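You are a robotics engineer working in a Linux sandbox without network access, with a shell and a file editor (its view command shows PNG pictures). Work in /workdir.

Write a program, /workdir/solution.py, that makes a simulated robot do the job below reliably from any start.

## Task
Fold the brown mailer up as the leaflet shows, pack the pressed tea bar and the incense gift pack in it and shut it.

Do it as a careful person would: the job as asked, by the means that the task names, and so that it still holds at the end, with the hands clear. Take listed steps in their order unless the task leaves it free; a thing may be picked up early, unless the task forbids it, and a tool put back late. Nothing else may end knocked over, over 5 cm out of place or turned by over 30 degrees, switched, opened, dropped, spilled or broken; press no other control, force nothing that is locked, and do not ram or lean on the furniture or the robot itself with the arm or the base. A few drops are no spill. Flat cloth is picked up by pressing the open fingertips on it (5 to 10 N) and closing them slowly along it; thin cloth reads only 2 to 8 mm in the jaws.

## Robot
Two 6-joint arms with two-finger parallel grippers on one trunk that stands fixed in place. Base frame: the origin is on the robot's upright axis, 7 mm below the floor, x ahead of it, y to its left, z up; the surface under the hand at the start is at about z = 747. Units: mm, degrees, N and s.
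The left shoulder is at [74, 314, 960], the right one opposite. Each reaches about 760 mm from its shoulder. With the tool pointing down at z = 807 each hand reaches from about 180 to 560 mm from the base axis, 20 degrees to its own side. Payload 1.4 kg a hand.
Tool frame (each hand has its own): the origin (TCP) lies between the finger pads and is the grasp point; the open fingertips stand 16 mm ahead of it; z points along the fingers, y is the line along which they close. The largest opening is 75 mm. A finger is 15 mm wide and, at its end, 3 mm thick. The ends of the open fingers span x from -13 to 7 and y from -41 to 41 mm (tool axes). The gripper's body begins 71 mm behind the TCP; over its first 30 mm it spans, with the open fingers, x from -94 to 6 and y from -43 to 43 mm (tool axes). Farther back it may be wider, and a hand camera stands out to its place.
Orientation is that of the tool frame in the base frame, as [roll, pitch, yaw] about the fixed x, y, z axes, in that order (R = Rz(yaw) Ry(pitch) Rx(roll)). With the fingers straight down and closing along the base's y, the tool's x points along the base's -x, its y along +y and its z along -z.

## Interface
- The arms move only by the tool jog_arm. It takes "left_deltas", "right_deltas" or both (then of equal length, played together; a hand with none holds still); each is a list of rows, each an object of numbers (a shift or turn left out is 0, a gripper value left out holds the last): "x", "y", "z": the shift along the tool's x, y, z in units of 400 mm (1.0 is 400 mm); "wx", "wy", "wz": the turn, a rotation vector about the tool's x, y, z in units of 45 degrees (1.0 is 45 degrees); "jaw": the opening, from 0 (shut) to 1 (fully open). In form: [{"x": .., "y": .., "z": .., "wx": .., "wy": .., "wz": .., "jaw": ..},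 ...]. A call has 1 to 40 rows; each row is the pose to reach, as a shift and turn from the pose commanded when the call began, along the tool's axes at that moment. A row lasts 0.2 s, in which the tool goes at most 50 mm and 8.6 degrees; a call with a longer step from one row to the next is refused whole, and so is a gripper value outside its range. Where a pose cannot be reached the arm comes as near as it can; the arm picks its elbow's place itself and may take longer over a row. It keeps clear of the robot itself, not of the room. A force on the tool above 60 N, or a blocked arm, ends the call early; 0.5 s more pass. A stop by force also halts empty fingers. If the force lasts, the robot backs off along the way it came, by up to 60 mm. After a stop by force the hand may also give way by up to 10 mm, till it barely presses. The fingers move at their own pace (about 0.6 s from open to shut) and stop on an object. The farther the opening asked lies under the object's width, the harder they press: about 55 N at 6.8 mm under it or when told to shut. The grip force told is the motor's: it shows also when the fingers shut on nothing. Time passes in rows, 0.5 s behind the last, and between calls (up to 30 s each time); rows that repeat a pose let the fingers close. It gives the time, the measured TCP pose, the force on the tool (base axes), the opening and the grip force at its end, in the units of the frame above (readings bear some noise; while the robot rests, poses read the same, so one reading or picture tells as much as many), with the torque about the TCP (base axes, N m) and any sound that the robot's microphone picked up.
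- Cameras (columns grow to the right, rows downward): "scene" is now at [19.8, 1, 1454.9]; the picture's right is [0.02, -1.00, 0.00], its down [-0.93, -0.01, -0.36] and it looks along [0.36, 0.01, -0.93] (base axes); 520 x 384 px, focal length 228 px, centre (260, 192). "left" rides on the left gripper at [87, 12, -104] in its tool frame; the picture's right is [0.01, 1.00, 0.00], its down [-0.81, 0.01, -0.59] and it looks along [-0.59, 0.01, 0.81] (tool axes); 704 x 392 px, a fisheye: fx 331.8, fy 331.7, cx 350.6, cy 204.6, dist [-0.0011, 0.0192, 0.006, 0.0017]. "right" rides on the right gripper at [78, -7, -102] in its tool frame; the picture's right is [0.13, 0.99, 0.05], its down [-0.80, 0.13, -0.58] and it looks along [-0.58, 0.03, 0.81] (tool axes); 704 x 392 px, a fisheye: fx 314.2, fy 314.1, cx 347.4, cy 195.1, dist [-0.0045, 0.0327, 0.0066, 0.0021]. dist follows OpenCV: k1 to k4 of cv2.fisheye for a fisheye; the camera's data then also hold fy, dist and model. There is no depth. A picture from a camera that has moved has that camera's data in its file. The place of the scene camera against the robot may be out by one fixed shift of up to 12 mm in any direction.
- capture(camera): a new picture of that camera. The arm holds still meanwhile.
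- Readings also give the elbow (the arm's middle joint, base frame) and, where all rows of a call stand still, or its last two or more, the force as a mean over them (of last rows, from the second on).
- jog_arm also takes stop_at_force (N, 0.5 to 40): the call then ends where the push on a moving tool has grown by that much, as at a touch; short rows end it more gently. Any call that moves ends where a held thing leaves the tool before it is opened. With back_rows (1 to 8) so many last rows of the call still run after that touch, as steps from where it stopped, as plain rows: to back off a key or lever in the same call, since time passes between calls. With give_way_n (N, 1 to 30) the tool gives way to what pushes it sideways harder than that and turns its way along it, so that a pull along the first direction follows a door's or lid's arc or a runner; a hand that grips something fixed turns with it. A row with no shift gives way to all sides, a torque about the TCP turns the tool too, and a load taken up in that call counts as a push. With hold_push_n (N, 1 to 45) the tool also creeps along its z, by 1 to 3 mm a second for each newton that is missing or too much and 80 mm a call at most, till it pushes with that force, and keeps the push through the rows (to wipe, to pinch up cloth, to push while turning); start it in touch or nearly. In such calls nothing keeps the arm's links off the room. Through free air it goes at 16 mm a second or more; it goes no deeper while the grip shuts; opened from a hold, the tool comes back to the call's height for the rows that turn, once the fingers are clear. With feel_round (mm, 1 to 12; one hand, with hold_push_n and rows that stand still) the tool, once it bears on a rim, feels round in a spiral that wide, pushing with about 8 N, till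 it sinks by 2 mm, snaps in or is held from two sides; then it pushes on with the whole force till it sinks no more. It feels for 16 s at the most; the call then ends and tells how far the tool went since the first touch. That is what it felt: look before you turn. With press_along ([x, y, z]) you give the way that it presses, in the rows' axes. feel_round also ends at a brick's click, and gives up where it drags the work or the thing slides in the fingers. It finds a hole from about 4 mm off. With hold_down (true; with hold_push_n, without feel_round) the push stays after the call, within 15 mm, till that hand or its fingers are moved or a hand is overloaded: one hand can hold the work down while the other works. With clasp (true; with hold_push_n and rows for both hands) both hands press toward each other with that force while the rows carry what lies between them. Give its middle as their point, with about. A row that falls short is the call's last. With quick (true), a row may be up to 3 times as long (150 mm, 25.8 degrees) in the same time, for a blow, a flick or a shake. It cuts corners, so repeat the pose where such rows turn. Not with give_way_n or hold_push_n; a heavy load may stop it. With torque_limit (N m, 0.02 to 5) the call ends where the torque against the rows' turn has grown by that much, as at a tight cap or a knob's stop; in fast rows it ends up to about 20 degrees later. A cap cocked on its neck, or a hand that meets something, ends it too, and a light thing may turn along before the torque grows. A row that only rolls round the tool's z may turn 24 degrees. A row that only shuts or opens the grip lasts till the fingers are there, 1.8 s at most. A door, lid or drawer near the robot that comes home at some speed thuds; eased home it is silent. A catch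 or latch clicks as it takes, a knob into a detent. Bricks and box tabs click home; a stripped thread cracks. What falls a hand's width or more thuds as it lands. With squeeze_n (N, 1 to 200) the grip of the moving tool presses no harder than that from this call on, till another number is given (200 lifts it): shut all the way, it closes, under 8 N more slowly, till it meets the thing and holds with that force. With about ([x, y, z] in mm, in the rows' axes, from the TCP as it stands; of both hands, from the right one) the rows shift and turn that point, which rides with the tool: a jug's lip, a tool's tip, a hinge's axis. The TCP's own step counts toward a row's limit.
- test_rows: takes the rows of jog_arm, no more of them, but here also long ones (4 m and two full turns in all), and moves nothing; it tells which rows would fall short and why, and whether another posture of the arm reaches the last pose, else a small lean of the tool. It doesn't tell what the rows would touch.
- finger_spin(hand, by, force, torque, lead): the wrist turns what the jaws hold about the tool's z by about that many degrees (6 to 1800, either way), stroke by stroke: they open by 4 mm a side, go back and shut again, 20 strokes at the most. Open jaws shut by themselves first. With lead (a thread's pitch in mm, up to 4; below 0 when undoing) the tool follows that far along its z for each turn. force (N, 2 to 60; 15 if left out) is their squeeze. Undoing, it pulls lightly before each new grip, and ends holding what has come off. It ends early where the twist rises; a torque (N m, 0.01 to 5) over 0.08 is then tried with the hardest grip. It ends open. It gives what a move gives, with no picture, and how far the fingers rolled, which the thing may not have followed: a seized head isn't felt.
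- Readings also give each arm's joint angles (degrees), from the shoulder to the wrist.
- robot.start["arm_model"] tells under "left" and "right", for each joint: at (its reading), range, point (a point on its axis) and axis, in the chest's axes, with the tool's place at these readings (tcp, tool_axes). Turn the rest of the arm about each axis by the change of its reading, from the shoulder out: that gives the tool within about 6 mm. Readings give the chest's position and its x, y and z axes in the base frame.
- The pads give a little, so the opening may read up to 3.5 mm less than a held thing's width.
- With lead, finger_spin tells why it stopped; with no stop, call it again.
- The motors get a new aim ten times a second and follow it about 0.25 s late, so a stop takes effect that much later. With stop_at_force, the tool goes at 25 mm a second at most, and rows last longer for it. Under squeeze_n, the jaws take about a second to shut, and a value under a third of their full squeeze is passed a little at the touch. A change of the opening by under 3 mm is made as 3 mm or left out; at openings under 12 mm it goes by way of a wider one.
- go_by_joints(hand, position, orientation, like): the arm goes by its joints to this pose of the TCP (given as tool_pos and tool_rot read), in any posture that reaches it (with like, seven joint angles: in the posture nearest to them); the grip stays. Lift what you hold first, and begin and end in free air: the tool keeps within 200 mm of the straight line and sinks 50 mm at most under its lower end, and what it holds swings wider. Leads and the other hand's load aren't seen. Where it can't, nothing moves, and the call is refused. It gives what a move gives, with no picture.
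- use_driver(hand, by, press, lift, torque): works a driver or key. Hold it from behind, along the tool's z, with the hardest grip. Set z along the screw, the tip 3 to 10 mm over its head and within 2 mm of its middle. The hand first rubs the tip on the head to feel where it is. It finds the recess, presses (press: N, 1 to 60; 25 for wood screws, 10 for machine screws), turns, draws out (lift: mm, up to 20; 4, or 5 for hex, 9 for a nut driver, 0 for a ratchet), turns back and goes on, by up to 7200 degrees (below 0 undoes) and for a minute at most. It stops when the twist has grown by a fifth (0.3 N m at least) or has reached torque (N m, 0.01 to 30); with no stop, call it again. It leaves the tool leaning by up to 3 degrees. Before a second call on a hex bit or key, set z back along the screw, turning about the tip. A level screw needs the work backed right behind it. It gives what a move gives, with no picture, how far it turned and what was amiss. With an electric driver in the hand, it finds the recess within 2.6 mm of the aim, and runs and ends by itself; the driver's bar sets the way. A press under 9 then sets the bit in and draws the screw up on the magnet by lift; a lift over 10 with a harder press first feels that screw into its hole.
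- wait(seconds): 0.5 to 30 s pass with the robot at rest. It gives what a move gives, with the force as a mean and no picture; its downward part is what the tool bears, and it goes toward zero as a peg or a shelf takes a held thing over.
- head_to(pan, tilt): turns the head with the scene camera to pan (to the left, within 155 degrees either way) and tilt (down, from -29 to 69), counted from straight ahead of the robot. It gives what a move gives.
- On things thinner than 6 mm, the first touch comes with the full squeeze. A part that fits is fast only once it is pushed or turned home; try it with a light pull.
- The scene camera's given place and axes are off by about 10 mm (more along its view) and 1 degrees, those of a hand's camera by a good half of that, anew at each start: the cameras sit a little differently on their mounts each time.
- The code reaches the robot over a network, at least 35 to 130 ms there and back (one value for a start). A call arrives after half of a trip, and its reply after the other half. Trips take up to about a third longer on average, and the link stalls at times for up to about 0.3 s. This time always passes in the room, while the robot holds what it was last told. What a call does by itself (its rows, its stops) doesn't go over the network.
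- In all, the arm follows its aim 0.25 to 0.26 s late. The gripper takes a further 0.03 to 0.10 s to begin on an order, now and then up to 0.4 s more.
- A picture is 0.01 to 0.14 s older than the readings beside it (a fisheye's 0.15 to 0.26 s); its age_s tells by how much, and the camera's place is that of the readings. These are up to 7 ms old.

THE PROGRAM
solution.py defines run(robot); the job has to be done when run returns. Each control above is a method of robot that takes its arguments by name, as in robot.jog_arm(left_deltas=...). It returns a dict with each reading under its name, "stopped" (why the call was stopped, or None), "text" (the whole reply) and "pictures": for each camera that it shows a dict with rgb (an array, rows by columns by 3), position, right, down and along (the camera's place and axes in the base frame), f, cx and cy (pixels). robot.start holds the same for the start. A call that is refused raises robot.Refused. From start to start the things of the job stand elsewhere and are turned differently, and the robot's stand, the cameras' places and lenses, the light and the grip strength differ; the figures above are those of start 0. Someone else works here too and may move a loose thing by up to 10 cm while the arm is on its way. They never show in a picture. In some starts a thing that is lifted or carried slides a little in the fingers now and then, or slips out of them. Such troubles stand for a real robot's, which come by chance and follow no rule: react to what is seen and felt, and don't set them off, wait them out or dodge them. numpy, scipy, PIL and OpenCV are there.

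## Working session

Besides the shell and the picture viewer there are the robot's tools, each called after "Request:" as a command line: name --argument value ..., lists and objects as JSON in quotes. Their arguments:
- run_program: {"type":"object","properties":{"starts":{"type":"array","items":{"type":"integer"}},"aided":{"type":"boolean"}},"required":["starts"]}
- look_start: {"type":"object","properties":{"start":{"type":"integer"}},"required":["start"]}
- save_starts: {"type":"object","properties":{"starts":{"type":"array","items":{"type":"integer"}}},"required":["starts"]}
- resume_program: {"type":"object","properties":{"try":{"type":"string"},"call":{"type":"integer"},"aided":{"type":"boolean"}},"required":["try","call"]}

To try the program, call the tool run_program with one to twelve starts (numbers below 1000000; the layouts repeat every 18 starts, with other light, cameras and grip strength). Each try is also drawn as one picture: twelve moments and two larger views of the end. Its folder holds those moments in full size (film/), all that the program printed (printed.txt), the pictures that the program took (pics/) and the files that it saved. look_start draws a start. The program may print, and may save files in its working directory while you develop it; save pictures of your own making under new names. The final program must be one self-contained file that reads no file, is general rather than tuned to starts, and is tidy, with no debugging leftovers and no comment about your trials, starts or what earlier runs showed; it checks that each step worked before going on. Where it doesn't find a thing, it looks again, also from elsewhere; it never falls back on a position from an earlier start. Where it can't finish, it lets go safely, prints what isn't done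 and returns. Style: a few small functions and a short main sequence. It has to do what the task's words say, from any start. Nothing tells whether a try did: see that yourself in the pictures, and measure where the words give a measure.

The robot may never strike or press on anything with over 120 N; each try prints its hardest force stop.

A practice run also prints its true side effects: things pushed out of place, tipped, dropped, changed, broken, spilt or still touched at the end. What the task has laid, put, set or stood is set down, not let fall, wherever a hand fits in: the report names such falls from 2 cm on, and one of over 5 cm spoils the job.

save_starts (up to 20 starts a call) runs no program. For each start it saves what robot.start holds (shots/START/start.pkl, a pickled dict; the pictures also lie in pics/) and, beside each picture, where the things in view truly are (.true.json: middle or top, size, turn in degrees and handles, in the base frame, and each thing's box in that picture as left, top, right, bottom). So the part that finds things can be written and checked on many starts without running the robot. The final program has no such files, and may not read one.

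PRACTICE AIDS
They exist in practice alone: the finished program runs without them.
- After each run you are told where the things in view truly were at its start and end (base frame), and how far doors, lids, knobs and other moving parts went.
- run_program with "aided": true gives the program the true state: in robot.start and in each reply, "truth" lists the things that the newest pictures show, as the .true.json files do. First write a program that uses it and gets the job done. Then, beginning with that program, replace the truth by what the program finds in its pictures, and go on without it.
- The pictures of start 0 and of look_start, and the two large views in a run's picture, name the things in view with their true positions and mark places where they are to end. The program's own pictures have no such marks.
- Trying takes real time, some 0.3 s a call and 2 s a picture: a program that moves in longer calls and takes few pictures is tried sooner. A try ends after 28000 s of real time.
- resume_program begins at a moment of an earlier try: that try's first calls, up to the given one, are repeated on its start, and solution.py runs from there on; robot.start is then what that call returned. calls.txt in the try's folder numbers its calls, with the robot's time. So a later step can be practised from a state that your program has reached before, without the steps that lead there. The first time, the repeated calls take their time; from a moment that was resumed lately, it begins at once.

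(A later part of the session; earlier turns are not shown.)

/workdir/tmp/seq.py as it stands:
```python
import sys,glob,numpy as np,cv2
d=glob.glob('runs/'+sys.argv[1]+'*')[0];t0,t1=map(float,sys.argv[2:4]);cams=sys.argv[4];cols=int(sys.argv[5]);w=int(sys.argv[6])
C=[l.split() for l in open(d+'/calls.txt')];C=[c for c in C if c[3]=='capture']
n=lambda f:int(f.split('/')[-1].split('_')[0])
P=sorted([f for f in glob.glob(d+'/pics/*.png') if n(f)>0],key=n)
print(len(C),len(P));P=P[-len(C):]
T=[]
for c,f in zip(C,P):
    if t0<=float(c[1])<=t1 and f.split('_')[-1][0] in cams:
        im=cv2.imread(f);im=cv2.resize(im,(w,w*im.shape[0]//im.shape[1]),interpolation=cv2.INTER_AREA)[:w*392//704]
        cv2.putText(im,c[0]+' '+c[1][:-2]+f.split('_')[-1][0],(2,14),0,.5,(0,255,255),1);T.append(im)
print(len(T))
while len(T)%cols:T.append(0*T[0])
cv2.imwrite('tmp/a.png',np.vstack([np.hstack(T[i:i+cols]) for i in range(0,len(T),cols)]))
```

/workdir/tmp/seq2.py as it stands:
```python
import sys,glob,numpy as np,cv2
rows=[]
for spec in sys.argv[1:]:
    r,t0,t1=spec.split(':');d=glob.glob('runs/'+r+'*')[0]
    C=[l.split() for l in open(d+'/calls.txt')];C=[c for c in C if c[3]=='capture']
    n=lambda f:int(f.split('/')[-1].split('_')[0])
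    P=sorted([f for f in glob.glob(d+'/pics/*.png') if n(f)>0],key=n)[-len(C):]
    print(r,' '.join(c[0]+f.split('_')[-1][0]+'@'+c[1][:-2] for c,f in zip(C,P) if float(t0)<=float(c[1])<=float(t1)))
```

```bash
cd /workdir && cmp solution.py runs/094_start205/solution.py && echo same; python3 tmp/seq2.py 094_start205:0:9999 094_start210:0:9999 094_start202:0:9999 094_start209:0:9999; grep -n "is not in the hand" -B32 -A12 solution.py | sed -n 1,140p
```

```text
same
094_start205 5s@5 7l@9 9l@13 11l@17 13l@21 15l@25 17l@27 19l@31 21l@34 25r@43 27r@47 29r@52 31r@55 33r@60 35r@63 37r@67 39r@70 42s@76 43s@80 44s@80 47s@82 50s@84 52r@87 55r@93 57s@94 64s@104 67s@106 70s@108 72l@111 74l@112 83s@131 86s@133 88l@136 91l@143 93s@144 100s@155 104s@160 105l@160 106r@160 111s@169 122s@200 123l@200 135s@235 136l@235 139s@241 140l@241 141r@241 144s@250 149s@262 158s@300 159l@300 160r@300 165s@314 171s@332 172l@332 173r@332 176s@338 181s@347 192s@381 193l@381 194r@381 196s@386 207s@416 208l@416 220s@452 221l@452 224s@458 228s@464 238s@504 239l@504 240r@504 242s@509 260s@553 261l@553 262r@553 267s@563 273s@584 274l@584 275r@584 280s@593 286s@607 287l@607 288r@607 291s@614 295s@621 305s@650 317s@686 318l@686 319r@686 322s@692 326s@700 336s@728 348s@764 349l@764 350r@764 353s@770 355s@774 365s@803 366l@803 367r@803 369s@808 371s@814 378s@822 379r@822 383s@836 400s@871 406s@886 407l@886 408r@886 410s@894 415s@903 426s@932 438s@968 439l@969 440r@969 443s@975 445s@979 455s@1008 456l@1008 457r@1008 459s@1012 461s@1019 464s@1023 465l@1023 469s@1037 485s@1069 491s@1084 492l@1084 493r@1084 496s@1089 498r@1091 501r@1098 505s@1104 507s@1106 509s@1108 516s@1126 517l@1126 518r@1126 521s@1131 524s@1133 526l@1135 529l@1142 533s@1149 535s@1150 537s@1152 543s@1165 544l@1165 545r@1165 548s@1170 550s@1174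 554s@1183 567s@1221 568l@1222 569r@1222 571s@1229 575s@1239 588s@1278 589l@1278 590r@1278 593s@1284 598s@1293 609s@1331 610l@1332 611r@1332 614s@1337 619s@1344 650s@1417 651l@1417 652r@1418
094_start210 5s@4 7l@9 9l@13 11l@17 13l@22 15l@24 17l@28 19l@31 23r@40 25r@44 27r@48 29r@53 31r@55 33r@60 35r@63 38s@68 39s@71 40s@71 43s@73 46s@75 48r@78 57s@95 60s@97 62r@100 65r@106 67s@108 74s@118 77s@120 80s@123 82l@125 85l@132 87s@134 94s@144 99s@150 100l@151 101r@151 106s@160 117s@191 118r@191 130s@225 131r@226 134s@231 135l@231 136r@231 139s@238 144s@247 153s@283 154l@283 155r@283 160s@293 166s@311 167l@311 168r@311 171s@316 173l@319 175l@323 177l@328 179l@331 181l@337 183l@339 185l@343 187l@347 191r@355 193r@360 195r@365 197r@370 199r@373 201r@377 203r@380 206s@386 207s@389 210s@393 215s@400 229s@437 230l@437 231r@438 233s@442 244s@473 245l@473 257s@510 258l@510 261s@516 265s@522 275s@561 276l@561 277r@562 279s@566 299s@613 300l@613 301r@613 306s@625 312s@645 313l@645 314r@645 319s@654 325s@669 326l@669 327r@669 330s@675 334s@683 344s@712 356s@748 357l@748 358r@748 361s@754 365s@762 375s@791 387s@827 388l@827 389r@827 392s@833 394s@837 404s@866 405l@866 406r@867 408s@871 410s@878 420s@888 421r@889 425s@902 442s@938 448s@952 449l@953 450r@953 452s@961 457s@970 468s@999 480s@1035 481l@1035 482r@1036 485s@1042 487s@1045 497s@1074 498l@1074 499r@1074 501s@1078 503s@1085 506s@1089 507l@1089 512s@1105 530s@1142 537s@1159 538l@1159 539r@1159 542s@1164 544r@1166 546r@1168 549r@1175 553s@1182 555s@1184 557s@1186 564s@1204 565l@1204 566r@1205 569s@1209 572s@1211 574l@1213 577l@1220 581s@1227 583s@1229 585s@1231 591s@1243 592l@1243 593r@1244 596s@1248 598s@1252 602s@1261 615s@1300 616l@1300 617r@1300 619s@1308 624s@1319 637s@1359 638l@1359 639r@1359 642s@1364 647s@1374 658s@1413 659l@1413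 660r@1413 663s@1418 668s@1425 690s@1490 691l@1490 692r@1490
094_start202 5s@5 7l@8 9l@12 11l@18 13l@23 15l@25 17l@30 19l@33 23r@42 25r@45 27r@49 29r@53 31r@56 33r@60 35r@63 38s@70 39s@73 40s@73 43s@75 46s@78 48r@81 51r@87 53s@89 60s@100 63s@102 66s@105 68l@107 71l@114 73s@115 80s@125 84s@131 85l@131 86r@131 91s@144 102s@176 103l@176 115s@212 116l@213 128s@249 129l@249 132s@257 133l@257 134r@257 137s@265 142s@275 151s@310 152l@311 153r@311 158s@322 164s@338 165l@338 166r@338 169s@345 174s@354 184s@388 185l@388 186r@389 188s@393 199s@425 200l@425 212s@461 213l@461 216s@467 220s@473 229s@513 230l@513 231r@513 233s@518 252s@565 253l@565 254r@565 259s@576 265s@597 266l@597 267r@597 272s@606 278s@620 279l@621 280r@621 283s@627 287s@635 297s@664 309s@701 310l@701 311r@701 314s@707 318s@715 328s@745 340s@781 341l@781 342r@781 345s@787 347s@792 357s@821 358l@821 359r@821 361s@826 363s@832 370s@840 371r@841 375s@855 382s@871 383l@871 384r@871 389s@880 395s@898 396l@898 397r@898 399s@902 401s@909 406s@915 407r@915 412s@930 430s@967 437s@982 438l@983 439r@983 441s@990 446s@1000 457s@1030 469s@1067 470l@1067 471r@1067 476s@1076 482s@1090 483l@1090 484r@1090 487s@1096 489s@1100 499s@1130 500l@1130 501r@1130 503s@1135 505s@1142 508s@1146 509l@1146 513s@1160 529s@1195 535s@1210 536l@1210 537r@1210 540s@1215 542r@1217 545r@1224 549s@1231 551s@1232 553s@1235 560s@1254 561l@1254 562r@1254 565s@1259 568s@1261 570l@1264 573l@1271 577s@1277 579s@1279 581s@1281 587s@1294 588l@1294 589r@1294 592s@1299 594s@1303 598s@1312 611s@1351 612l@1351 613r@1351 615s@1358 619s@1369 632s@1409 633l@1409 634r@1409 637s@1415 642s@1425 653s@1464 654l@1464 655r@1464 658s@1470 663s@1477 692s@1549 693l@1550 694r@1550
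094_start209 5s@6 7l@10 9l@15 11l@20 13l@24 15l@26 17l@30 19l@33 23r@44 25r@48 27r@54 29r@59 31r@62 33r@66 35r@69 38s@75 39s@78 40s@78 43s@81 46s@83 49s@85 51l@88 54l@95 56s@97 63s@107 67s@113 68l@113 69r@113 74s@122 85s@154 86l@155 98s@191 99l@191 102s@197 103l@197 104r@197 107s@206 112s@214 121s@250 122l@250 123r@251 128s@266 134s@285 135l@285 136r@285 139s@292 144s@300 154s@335 155l@335 156r@335 158s@340 169s@372 170l@372 182s@409 183l@409 186s@415 190s@421 200s@462 201l@462 202r@462 204s@467 223s@515 224l@516 225r@516 230s@527 236s@548 237l@548 238r@548 243s@557 249s@572 250l@573 251r@573 254s@579 258s@587 268s@617 280s@653 281l@654 282r@654 285s@660 289s@668 299s@698 311s@734 312l@734 313r@734 316s@741 318s@745 328s@774 329l@774 330r@774 332s@779 334s@786 343s@796 344r@796 348s@810 367s@844 368l@844 369r@845 374s@854 380s@871 381l@871 382r@871 384s@876 386s@883 391s@889 392r@889 396s@903 413s@940 419s@956 420l@956 421r@956 423s@963 428s@973 439s@1003 451s@1040 452l@1040 453r@1040 456s@1047 458s@1051 468s@1080 469l@1081 470r@1081 472s@1085 474s@1092 477s@1096 478l@1096 482s@1110 498s@1145 504s@1160 505l@1161 506r@1161 509s@1166 514s@1180 516r@1184 519r@1191 523s@1200 525s@1201 527s@1204 534s@1223 535l@1223 536r@1223 539s@1228 542s@1230 544l@1232 547l@1239 551s@1247 553s@1248 555s@1251 561s@1263 562l@1263 563r@1263 566s@1268 568s@1272 572s@1281 585s@1322 586l@1322 587r@1322 589s@1330 594s@1341 607s@1381 608l@1381 609r@1381 612s@1386 617s@1396 628s@1435 629l@1436 630r@1436 633s@1441 638s@1449 667s@1521 668l@1521 669r@1521
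1707-    pose = taking(replace(good, way=inward), 38).but(gap=40)
1708-    cell.swing({arm: pose.but(70 * Z)})
1709-    stroke = (-56, 35), (-56, 0), (50, 0), (42, 60)
1710-    cell.move({arm: [pose.but(by * inward + up * Z) for by, up in stroke]}, speed=10)
1711-
1712-
1713-def pick(cell, name):
1714-    """Take a carton by its sides and lift it a little. Gives the arm and the lean of its hand."""
1715-    arm, good, lean = best_grasp(cell, see_good(cell, name), cell.arms)
1716-    if arm.margin(taking(good, lean)) < 0 and norm((good.middle - arm.shoulder)[:2]) > 400:
1717-        draw_near(cell, arm, good)
1718-        arm, good, lean = best_grasp(cell, see_good(cell, name), cell.arms)
1719-    for _ in range(4):
1720-        cell.swing({arm: viewing(good, lean)}, rest=2)
1721-        before, good = good, see_again(cell, arm, name, good)
1722-        if norm(good.middle - before.middle) < 12 and good.way @ before.way > cosd(12):
1723-            break
1724-        arm, good, lean = best_grasp(cell, good, [arm])
1725-    else:
1726-        raise Trouble(f'the {name} cannot be made out')
1727-    cell.move({arm: [taking(good, lean).but(30 * Z), taking(good, lean)]}, speed=10)
1728-    cell.grip(arm, 0, GENTLY)
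1729-    still_held(arm, name)
1730-    held = see_again(cell, arm, name, good)
1731-    if abs((held.middle - good.middle) @ good.way) > 14 + max(good.length - held.length, 0) / 2:
1732-        raise Trouble(f'the {name} is not held by its middle')
1733-    cell.move({arm: arm.aim.but(22 * Z)}, speed=10)
1734-    return arm, lean
1735-
1736-
1737-def still_held(arm, name):
1738-    if not 13 < arm.read.gap < 60:
1739:        raise Trouble(f'the {name} is not in the hand')
1740-
1741-
1742-def set_down(cell, arm, name, path):
1743-    """Lower a carton along a path, open the fingers a little and go back the same way."""
1744-    still_held(arm, name)
1745-    cell.move({arm: [pose.but(gap=0) for pose in path]}, speed=10)
1746-    still_held(arm, name)
1747-    gap = arm.read.gap + 8
1748-    cell.move({arm: arm.aim.but(Z, gap=gap)}, speed=30, rest=4)
1749-    cell.move({arm: [pose.but(gap=gap) for pose in path[-2::-1]]}, speed=12, squeeze_n=200)
1750-
1751-
```

```bash
cd /workdir && head -3 runs/094_start205/calls.txt | cut -c1-300; for s in 205 210; do echo == $s; wc -l runs/094_start$s/calls.txt; grep -n -i "squeeze\|left the\|leaves\|thud\|slip" runs/094_start$s/calls.txt | cut -c1-220 | tail -30; done
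```

```text
1 1.1 s wait
2 2.2 s head_to
3 3.0 s jog_arm
== 205
654 runs/094_start205/calls.txt
== 210
694 runs/094_start210/calls.txt
```

```bash
cd /workdir && sed -n 521,550p runs/094_start205/calls.txt | tr '\n' ';'; echo; sed -n 569,598p runs/094_start210/calls.txt | tr '\n' ';'; echo; sed -n 1752,1850p solution.py; python3 tmp/seq.py 094_start205 1088 1175 slr 6 300 && cp tmp/a.png tmp/ep205.png; python3 tmp/seq.py 094_start210 1163 1253 slr 6 300 && cp tmp/a.png tmp/ep210.png
```

```text
521 1131.5 s capture;522 1132.3 s jog_arm;523 1133.5 s jog_arm;524 1133.6 s capture;525 1135.6 s jog_arm;526 1135.7 s capture;527 1138.3 s jog_arm;528 1142.5 s jog_arm;529 1142.6 s capture;530 1143.8 s jog_arm;531 1148.0 s jog_arm;532 1149.1 s jog_arm;533 1149.2 s capture;534 1150.8 s jog_arm;535 1150.8 s capture;536 1152.8 s jog_arm;537 1152.9 s capture;538 1155.5 s jog_arm;539 1157.3 s jog_arm;540 1159.6 s jog_arm;541 1161.5 s jog_arm;542 1165.1 s jog_arm;543 1165.2 s capture;544 1165.4 s capture;545 1165.5 s capture;546 1166.7 s jog_arm;547 1170.2 s jog_arm;548 1170.3 s capture;549 1174.5 s jog_arm;550 1174.6 s capture;
569 1209.7 s capture;570 1210.5 s jog_arm;571 1211.7 s jog_arm;572 1211.8 s capture;573 1213.8 s jog_arm;574 1213.9 s capture;575 1216.4 s jog_arm;576 1220.6 s jog_arm;577 1220.6 s capture;578 1221.9 s jog_arm;579 1226.5 s jog_arm;580 1227.8 s jog_arm;581 1227.8 s capture;582 1229.4 s jog_arm;583 1229.5 s capture;584 1231.5 s jog_arm;585 1231.6 s capture;586 1234.2 s jog_arm;587 1236.0 s jog_arm;588 1238.2 s jog_arm;589 1240.2 s jog_arm;590 1243.8 s jog_arm;591 1243.8 s capture;592 1243.9 s capture;593 1244.0 s capture;594 1245.3 s jog_arm;595 1248.7 s jog_arm;596 1248.7 s capture;597 1252.8 s jog_arm;598 1252.8 s capture;
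def put_aside(cell, name, arm, lean, busy):
    """Lay a carton where it is out of the way and easy to take again."""
    table, other = cell.table, find_good(cell.view(), TEA if name == INCENSE else INCENSE, cell.box.origin[2])
    needs = [(table.to_edge, 80), (table.to_leaflet, 130), (busy, 135), (2 * GROUND[..., 0], 2 * 336)]
    if other:
        needs.append((norm(GROUND - other.middle[:2]), 150))
    place = vec(*table.place_near((390, 410 * arm.side), *needs), cell.box.origin[2])
    poses = [taking(Good(place, rot(turn * Z) @ -X, 0, 0), lean) for turn in (0, 45, -45, 90, -90)]
    pose = max(poses, key=lambda each: min(room(cell, arm, each, each.but(50 * Z)), 6))
    cell.swing({arm: pose.but(25 * Z, gap=0)})
    set_down(cell, arm, name, [pose.but(25 * Z), pose.but(-Z)])


def lay_in(cell, name, arm):
    """Lay a carton along the tray: the tea against the back wall, the incense in front of it."""
    box, width = cell.box, arm.read.gap
    forward, path = ((12, ((-8, 98), (0, 50), (34 - width / 2, 12))) if name == TEA else
                     (-2, ((-24, 90), (-24, 60), (-3.5 - width / 2, 9))))

    def at(v, z, aside=-15):
        return box.hand(vec(-arm.side * aside, v, z), rot(forward * X) @ axes(-Z, -arm.side * X))
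    cell.swing({arm: at(path[0][0], 35, 210)})
    for aside in (200, 110, -15):
        still_held(arm, name)
        cell.move({arm: at(*path[0], aside)}, speed=20)
        cell.check()
    set_down(cell, arm, name, [at(*point) for point in path])
    if name == TEA:
        shift = ((16 - width, 80), (22 - width, 11), (51 - width, 11), (16 - width, 85))
        cell.move({arm: [at(*point) for point in shift]}, speed=8)
    cell.move({arm: arm.aim.but(box.axes @ vec(-200 * arm.side, -20, 20))})


# ---------------------------------------------------------------- the job

def get_ready(cell):
    """Find the blank, calibrate on it, and choose where to turn it and where to work on it."""
    cell.note(cell.robot.head_to(pan=0, tilt=HEAD_TILT))
    cell.survey()
    table = cell.table = Table(cell.view(), cell.box)
    central, off_beam = (-abs(GROUND[..., 1]), -24), (2 * GROUND[..., 0], 2 * 384)
    for_wrists = cv2.erode(table.to_leaflet, np.ones((300 // CELL, 1))), 200
    cell.turning_place = table.place_near((385, 0), central, (table.to_edge, 125), (table.to_leaflet, RADIUS + 20))
    cell.work_place = table.place_near((396, 0), central, (table.to_edge, 85), off_beam, for_wrists) + (MIDDLE[1], 0)


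def make_room(cell):
    """Move the cartons aside if they lie where the blank or the hands will pass."""
    box, sideways = cell.box, cell.box.placed(cell.turning_place, 180 * round(cell.box.angle['base'] / 180))
    busy = footprint(*way_to(box, cell.turning_place, cell.turning_place, sideways.angle['base']),
                     *way_to(sideways, cell.turning_place, cell.work_place, AWAY))
    for name in (TEA, INCENSE):
        for _ in range(TRIES):
            if at_place(busy, see_good(cell, name).middle) > 110:
                break
            with cell.mishaps():
                put_aside(cell, name, *pick(cell, name), busy)
    cell.park()
    cell.look()


def fold(cell, move, expected, yaw=None, slack=12):
    """Make a move until the creases are seen to stand about as expected."""
    for attempt in range(TRIES + 1):
        allowed = slack + 3 * np.clip(attempt - 1, 0, 3)
        if all(cell.box.angle[name] > angle - allowed for name, angle in expected.items()):
            return
        if attempt == TRIES:
            raise Trouble('the card does not stay folded')
        if yaw is not None:
            carry(cell, yaw)
        with cell.mishaps():
            move(cell)
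        cell.look(expected)


def fold_front_and_back(cell):
    sideways, surveyed = 180 * round(cell.box.angle['base'] / 180), cell.box.origin
    fold(cell, pry_front, {'front': 27})
    fold(cell, raise_front, {'front': 62}, slack=16)
    carry(cell, sideways)
    if norm(cell.box.origin - surveyed) > 120:
        cell.survey()
    fold(cell, overfold_front, {'front': 82}, sideways)
    fold(cell, raise_back, {'back': 60}, sideways, slack=16)
    fold(cell, overfold_back, {'front': 86, 'back': 79}, sideways, slack=7)


def fold_ears(cell, sides=(1, -1)):
    def move(cell):
        if cell.box.angle['outer', -side] > 82:
            press_home(cell, -side)
        else:
            hold(cell, cell.arm_on(-side), vec(-35 * side, -24, BOARD), leaning(cell.box, -side * X, 20, 12))
        for name in ('back ear', 'front ear'):
            if cell.box.angle[name, side] < 78:
                fold_ear(cell, name, side)
        let_go(cell, cell.arm_on(-side))
    for side in sides:
169 169
21
185 185
22
```

View /workdir/tmp/ep205.png

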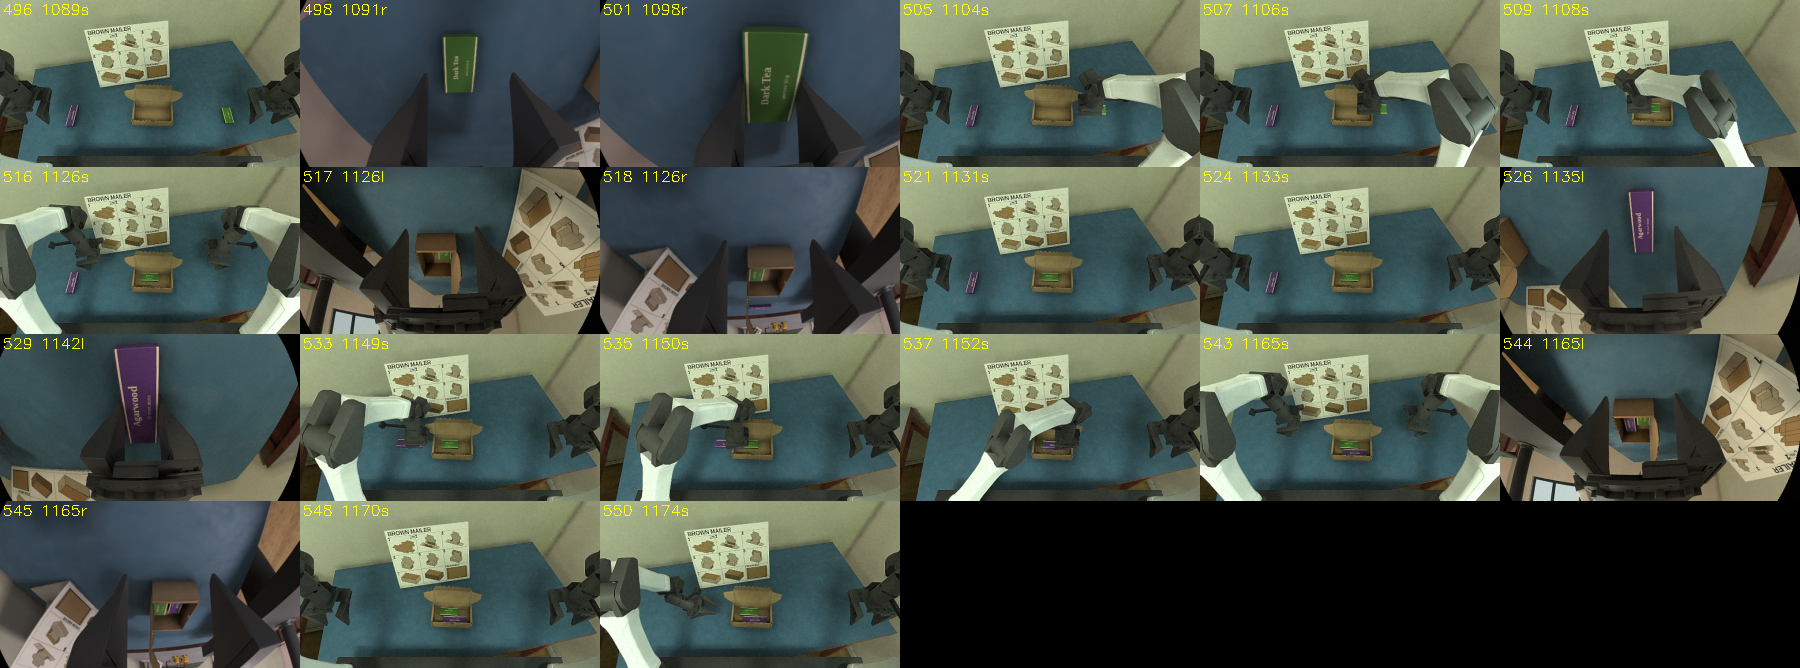

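View /workdir/tmp/ep210.png

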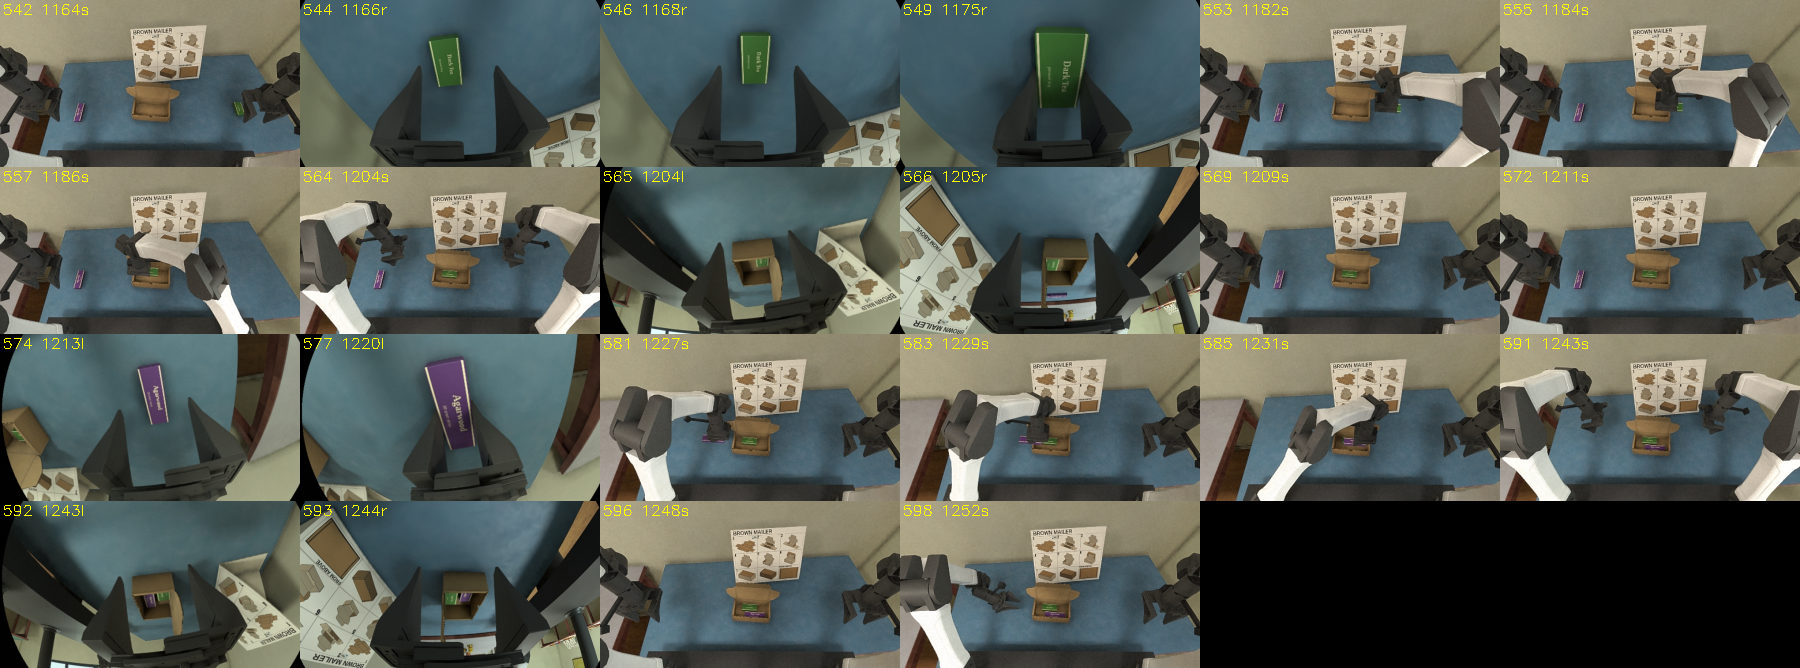

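```bash
cd /workdir && sed -n 64,100p runs/094_start205/calls.txt | tr '\n' ';'; echo; echo; sed -n 43,75p runs/094_start210/calls.txt | tr '\n' ';'; echo; python3 tmp/seq.py 094_start205 104 156 slr 4 440 && cp tmp/a.png tmp/ep205b.png; python3 tmp/seq.py 094_start210 73 119 slr 4 440 && cp tmp/a.png tmp/ep210b.png
```

```text
64 104.0 s capture;65 104.9 s jog_arm;66 106.0 s jog_arm;67 106.1 s capture;68 106.9 s jog_arm;69 108.1 s jog_arm;70 108.2 s capture;71 111.1 s jog_arm;72 111.2 s capture;73 112.6 s jog_arm;74 112.7 s capture;75 115.1 s jog_arm;76 121.5 s jog_arm;77 123.0 s jog_arm;78 124.8 s jog_arm;79 126.4 s jog_arm;80 127.2 s jog_arm;81 128.5 s jog_arm;82 131.1 s jog_arm;83 131.2 s capture;84 132.0 s jog_arm;85 133.2 s jog_arm;86 133.2 s capture;87 136.5 s jog_arm;88 136.6 s capture;89 139.0 s jog_arm;90 143.0 s jog_arm;91 143.0 s capture;92 144.3 s jog_arm;93 144.3 s capture;94 146.8 s jog_arm;95 148.1 s jog_arm;96 149.9 s jog_arm;97 151.1 s jog_arm;98 152.7 s jog_arm;99 155.0 s jog_arm;100 155.1 s capture;

43 73.5 s capture;44 74.3 s jog_arm;45 75.5 s jog_arm;46 75.6 s capture;47 77.9 s jog_arm;48 78.0 s capture;49 80.6 s jog_arm;50 86.8 s jog_arm;51 88.4 s jog_arm;52 89.2 s jog_arm;53 90.8 s jog_arm;54 92.6 s jog_arm;55 93.8 s jog_arm;56 95.8 s jog_arm;57 95.8 s capture;58 96.7 s jog_arm;59 97.9 s jog_arm;60 97.9 s capture;61 100.0 s jog_arm;62 100.1 s capture;63 102.8 s jog_arm;64 106.6 s jog_arm;65 106.6 s capture;66 107.9 s jog_arm;67 108.0 s capture;68 110.2 s jog_arm;69 111.6 s jog_arm;70 113.4 s jog_arm;71 114.6 s jog_arm;72 116.0 s jog_arm;73 118.8 s jog_arm;74 118.8 s capture;75 119.7 s jog_arm;
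169 169
11
185 185
9
```

View /workdir/tmp/ep205b.png

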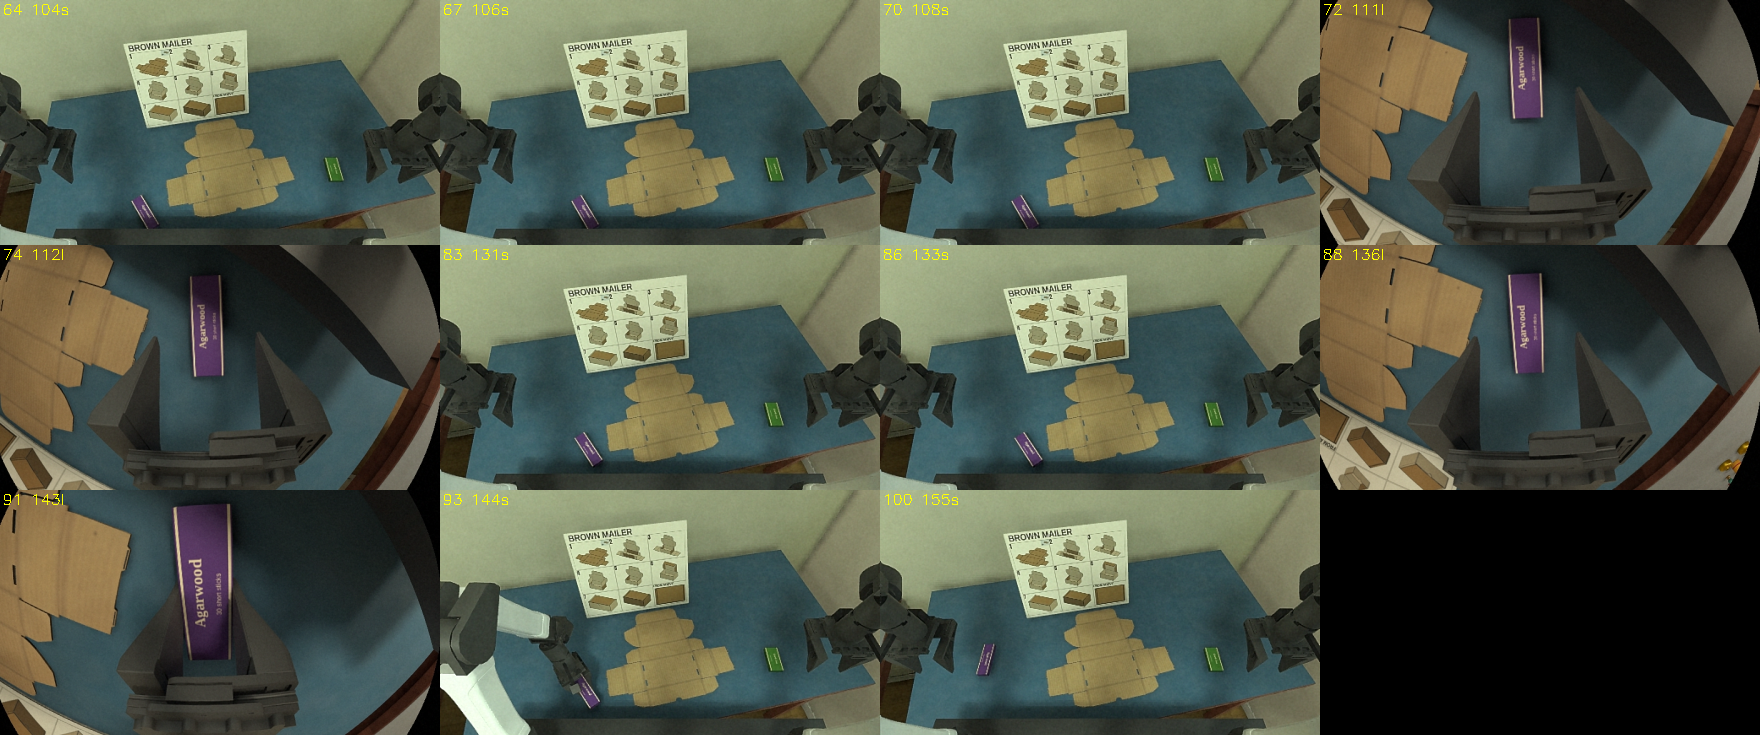

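View /workdir/tmp/ep210b.png

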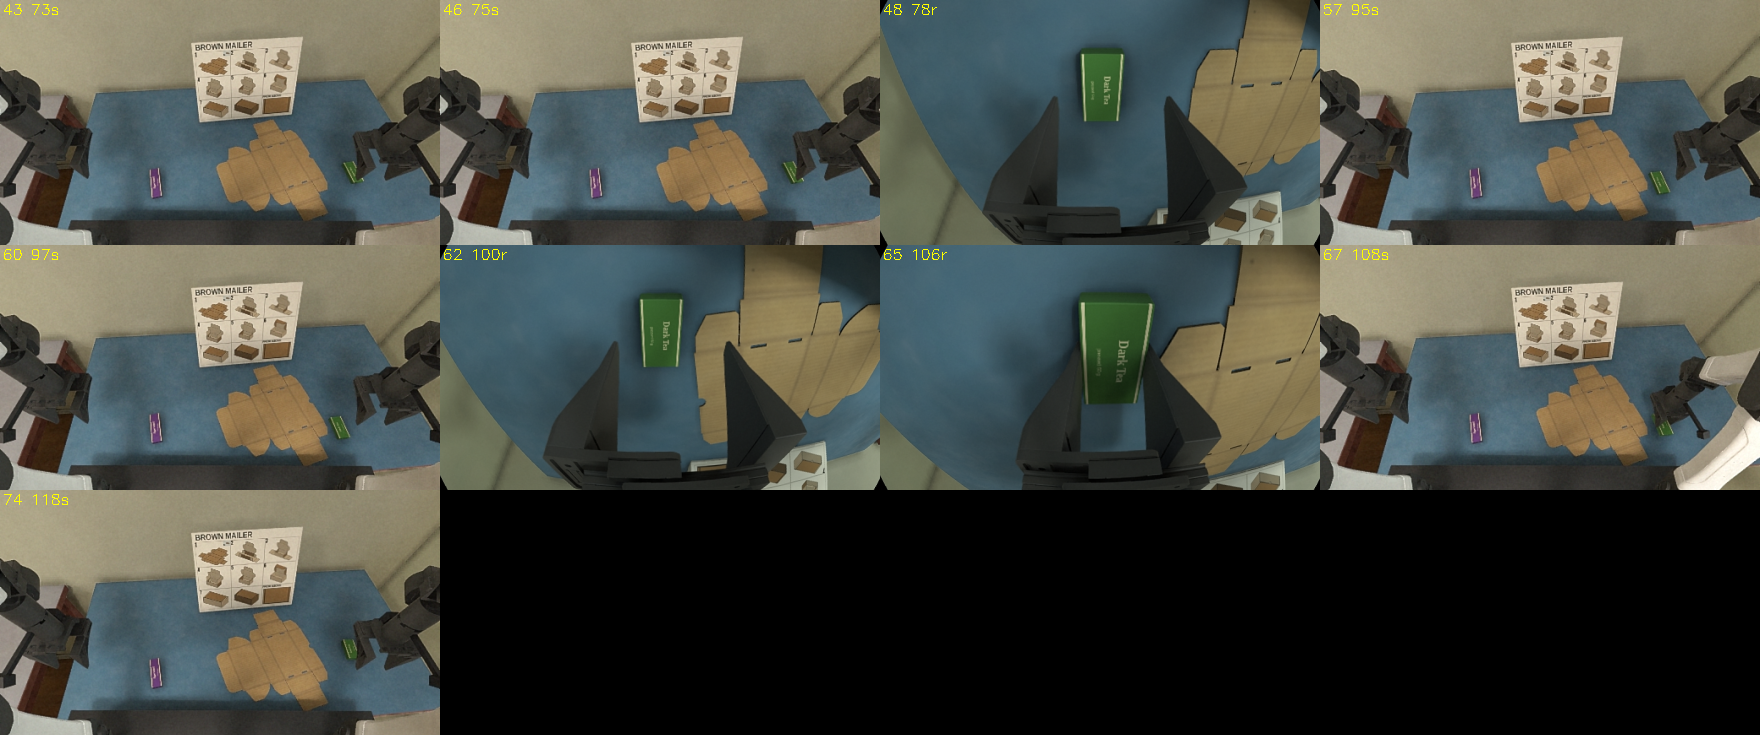

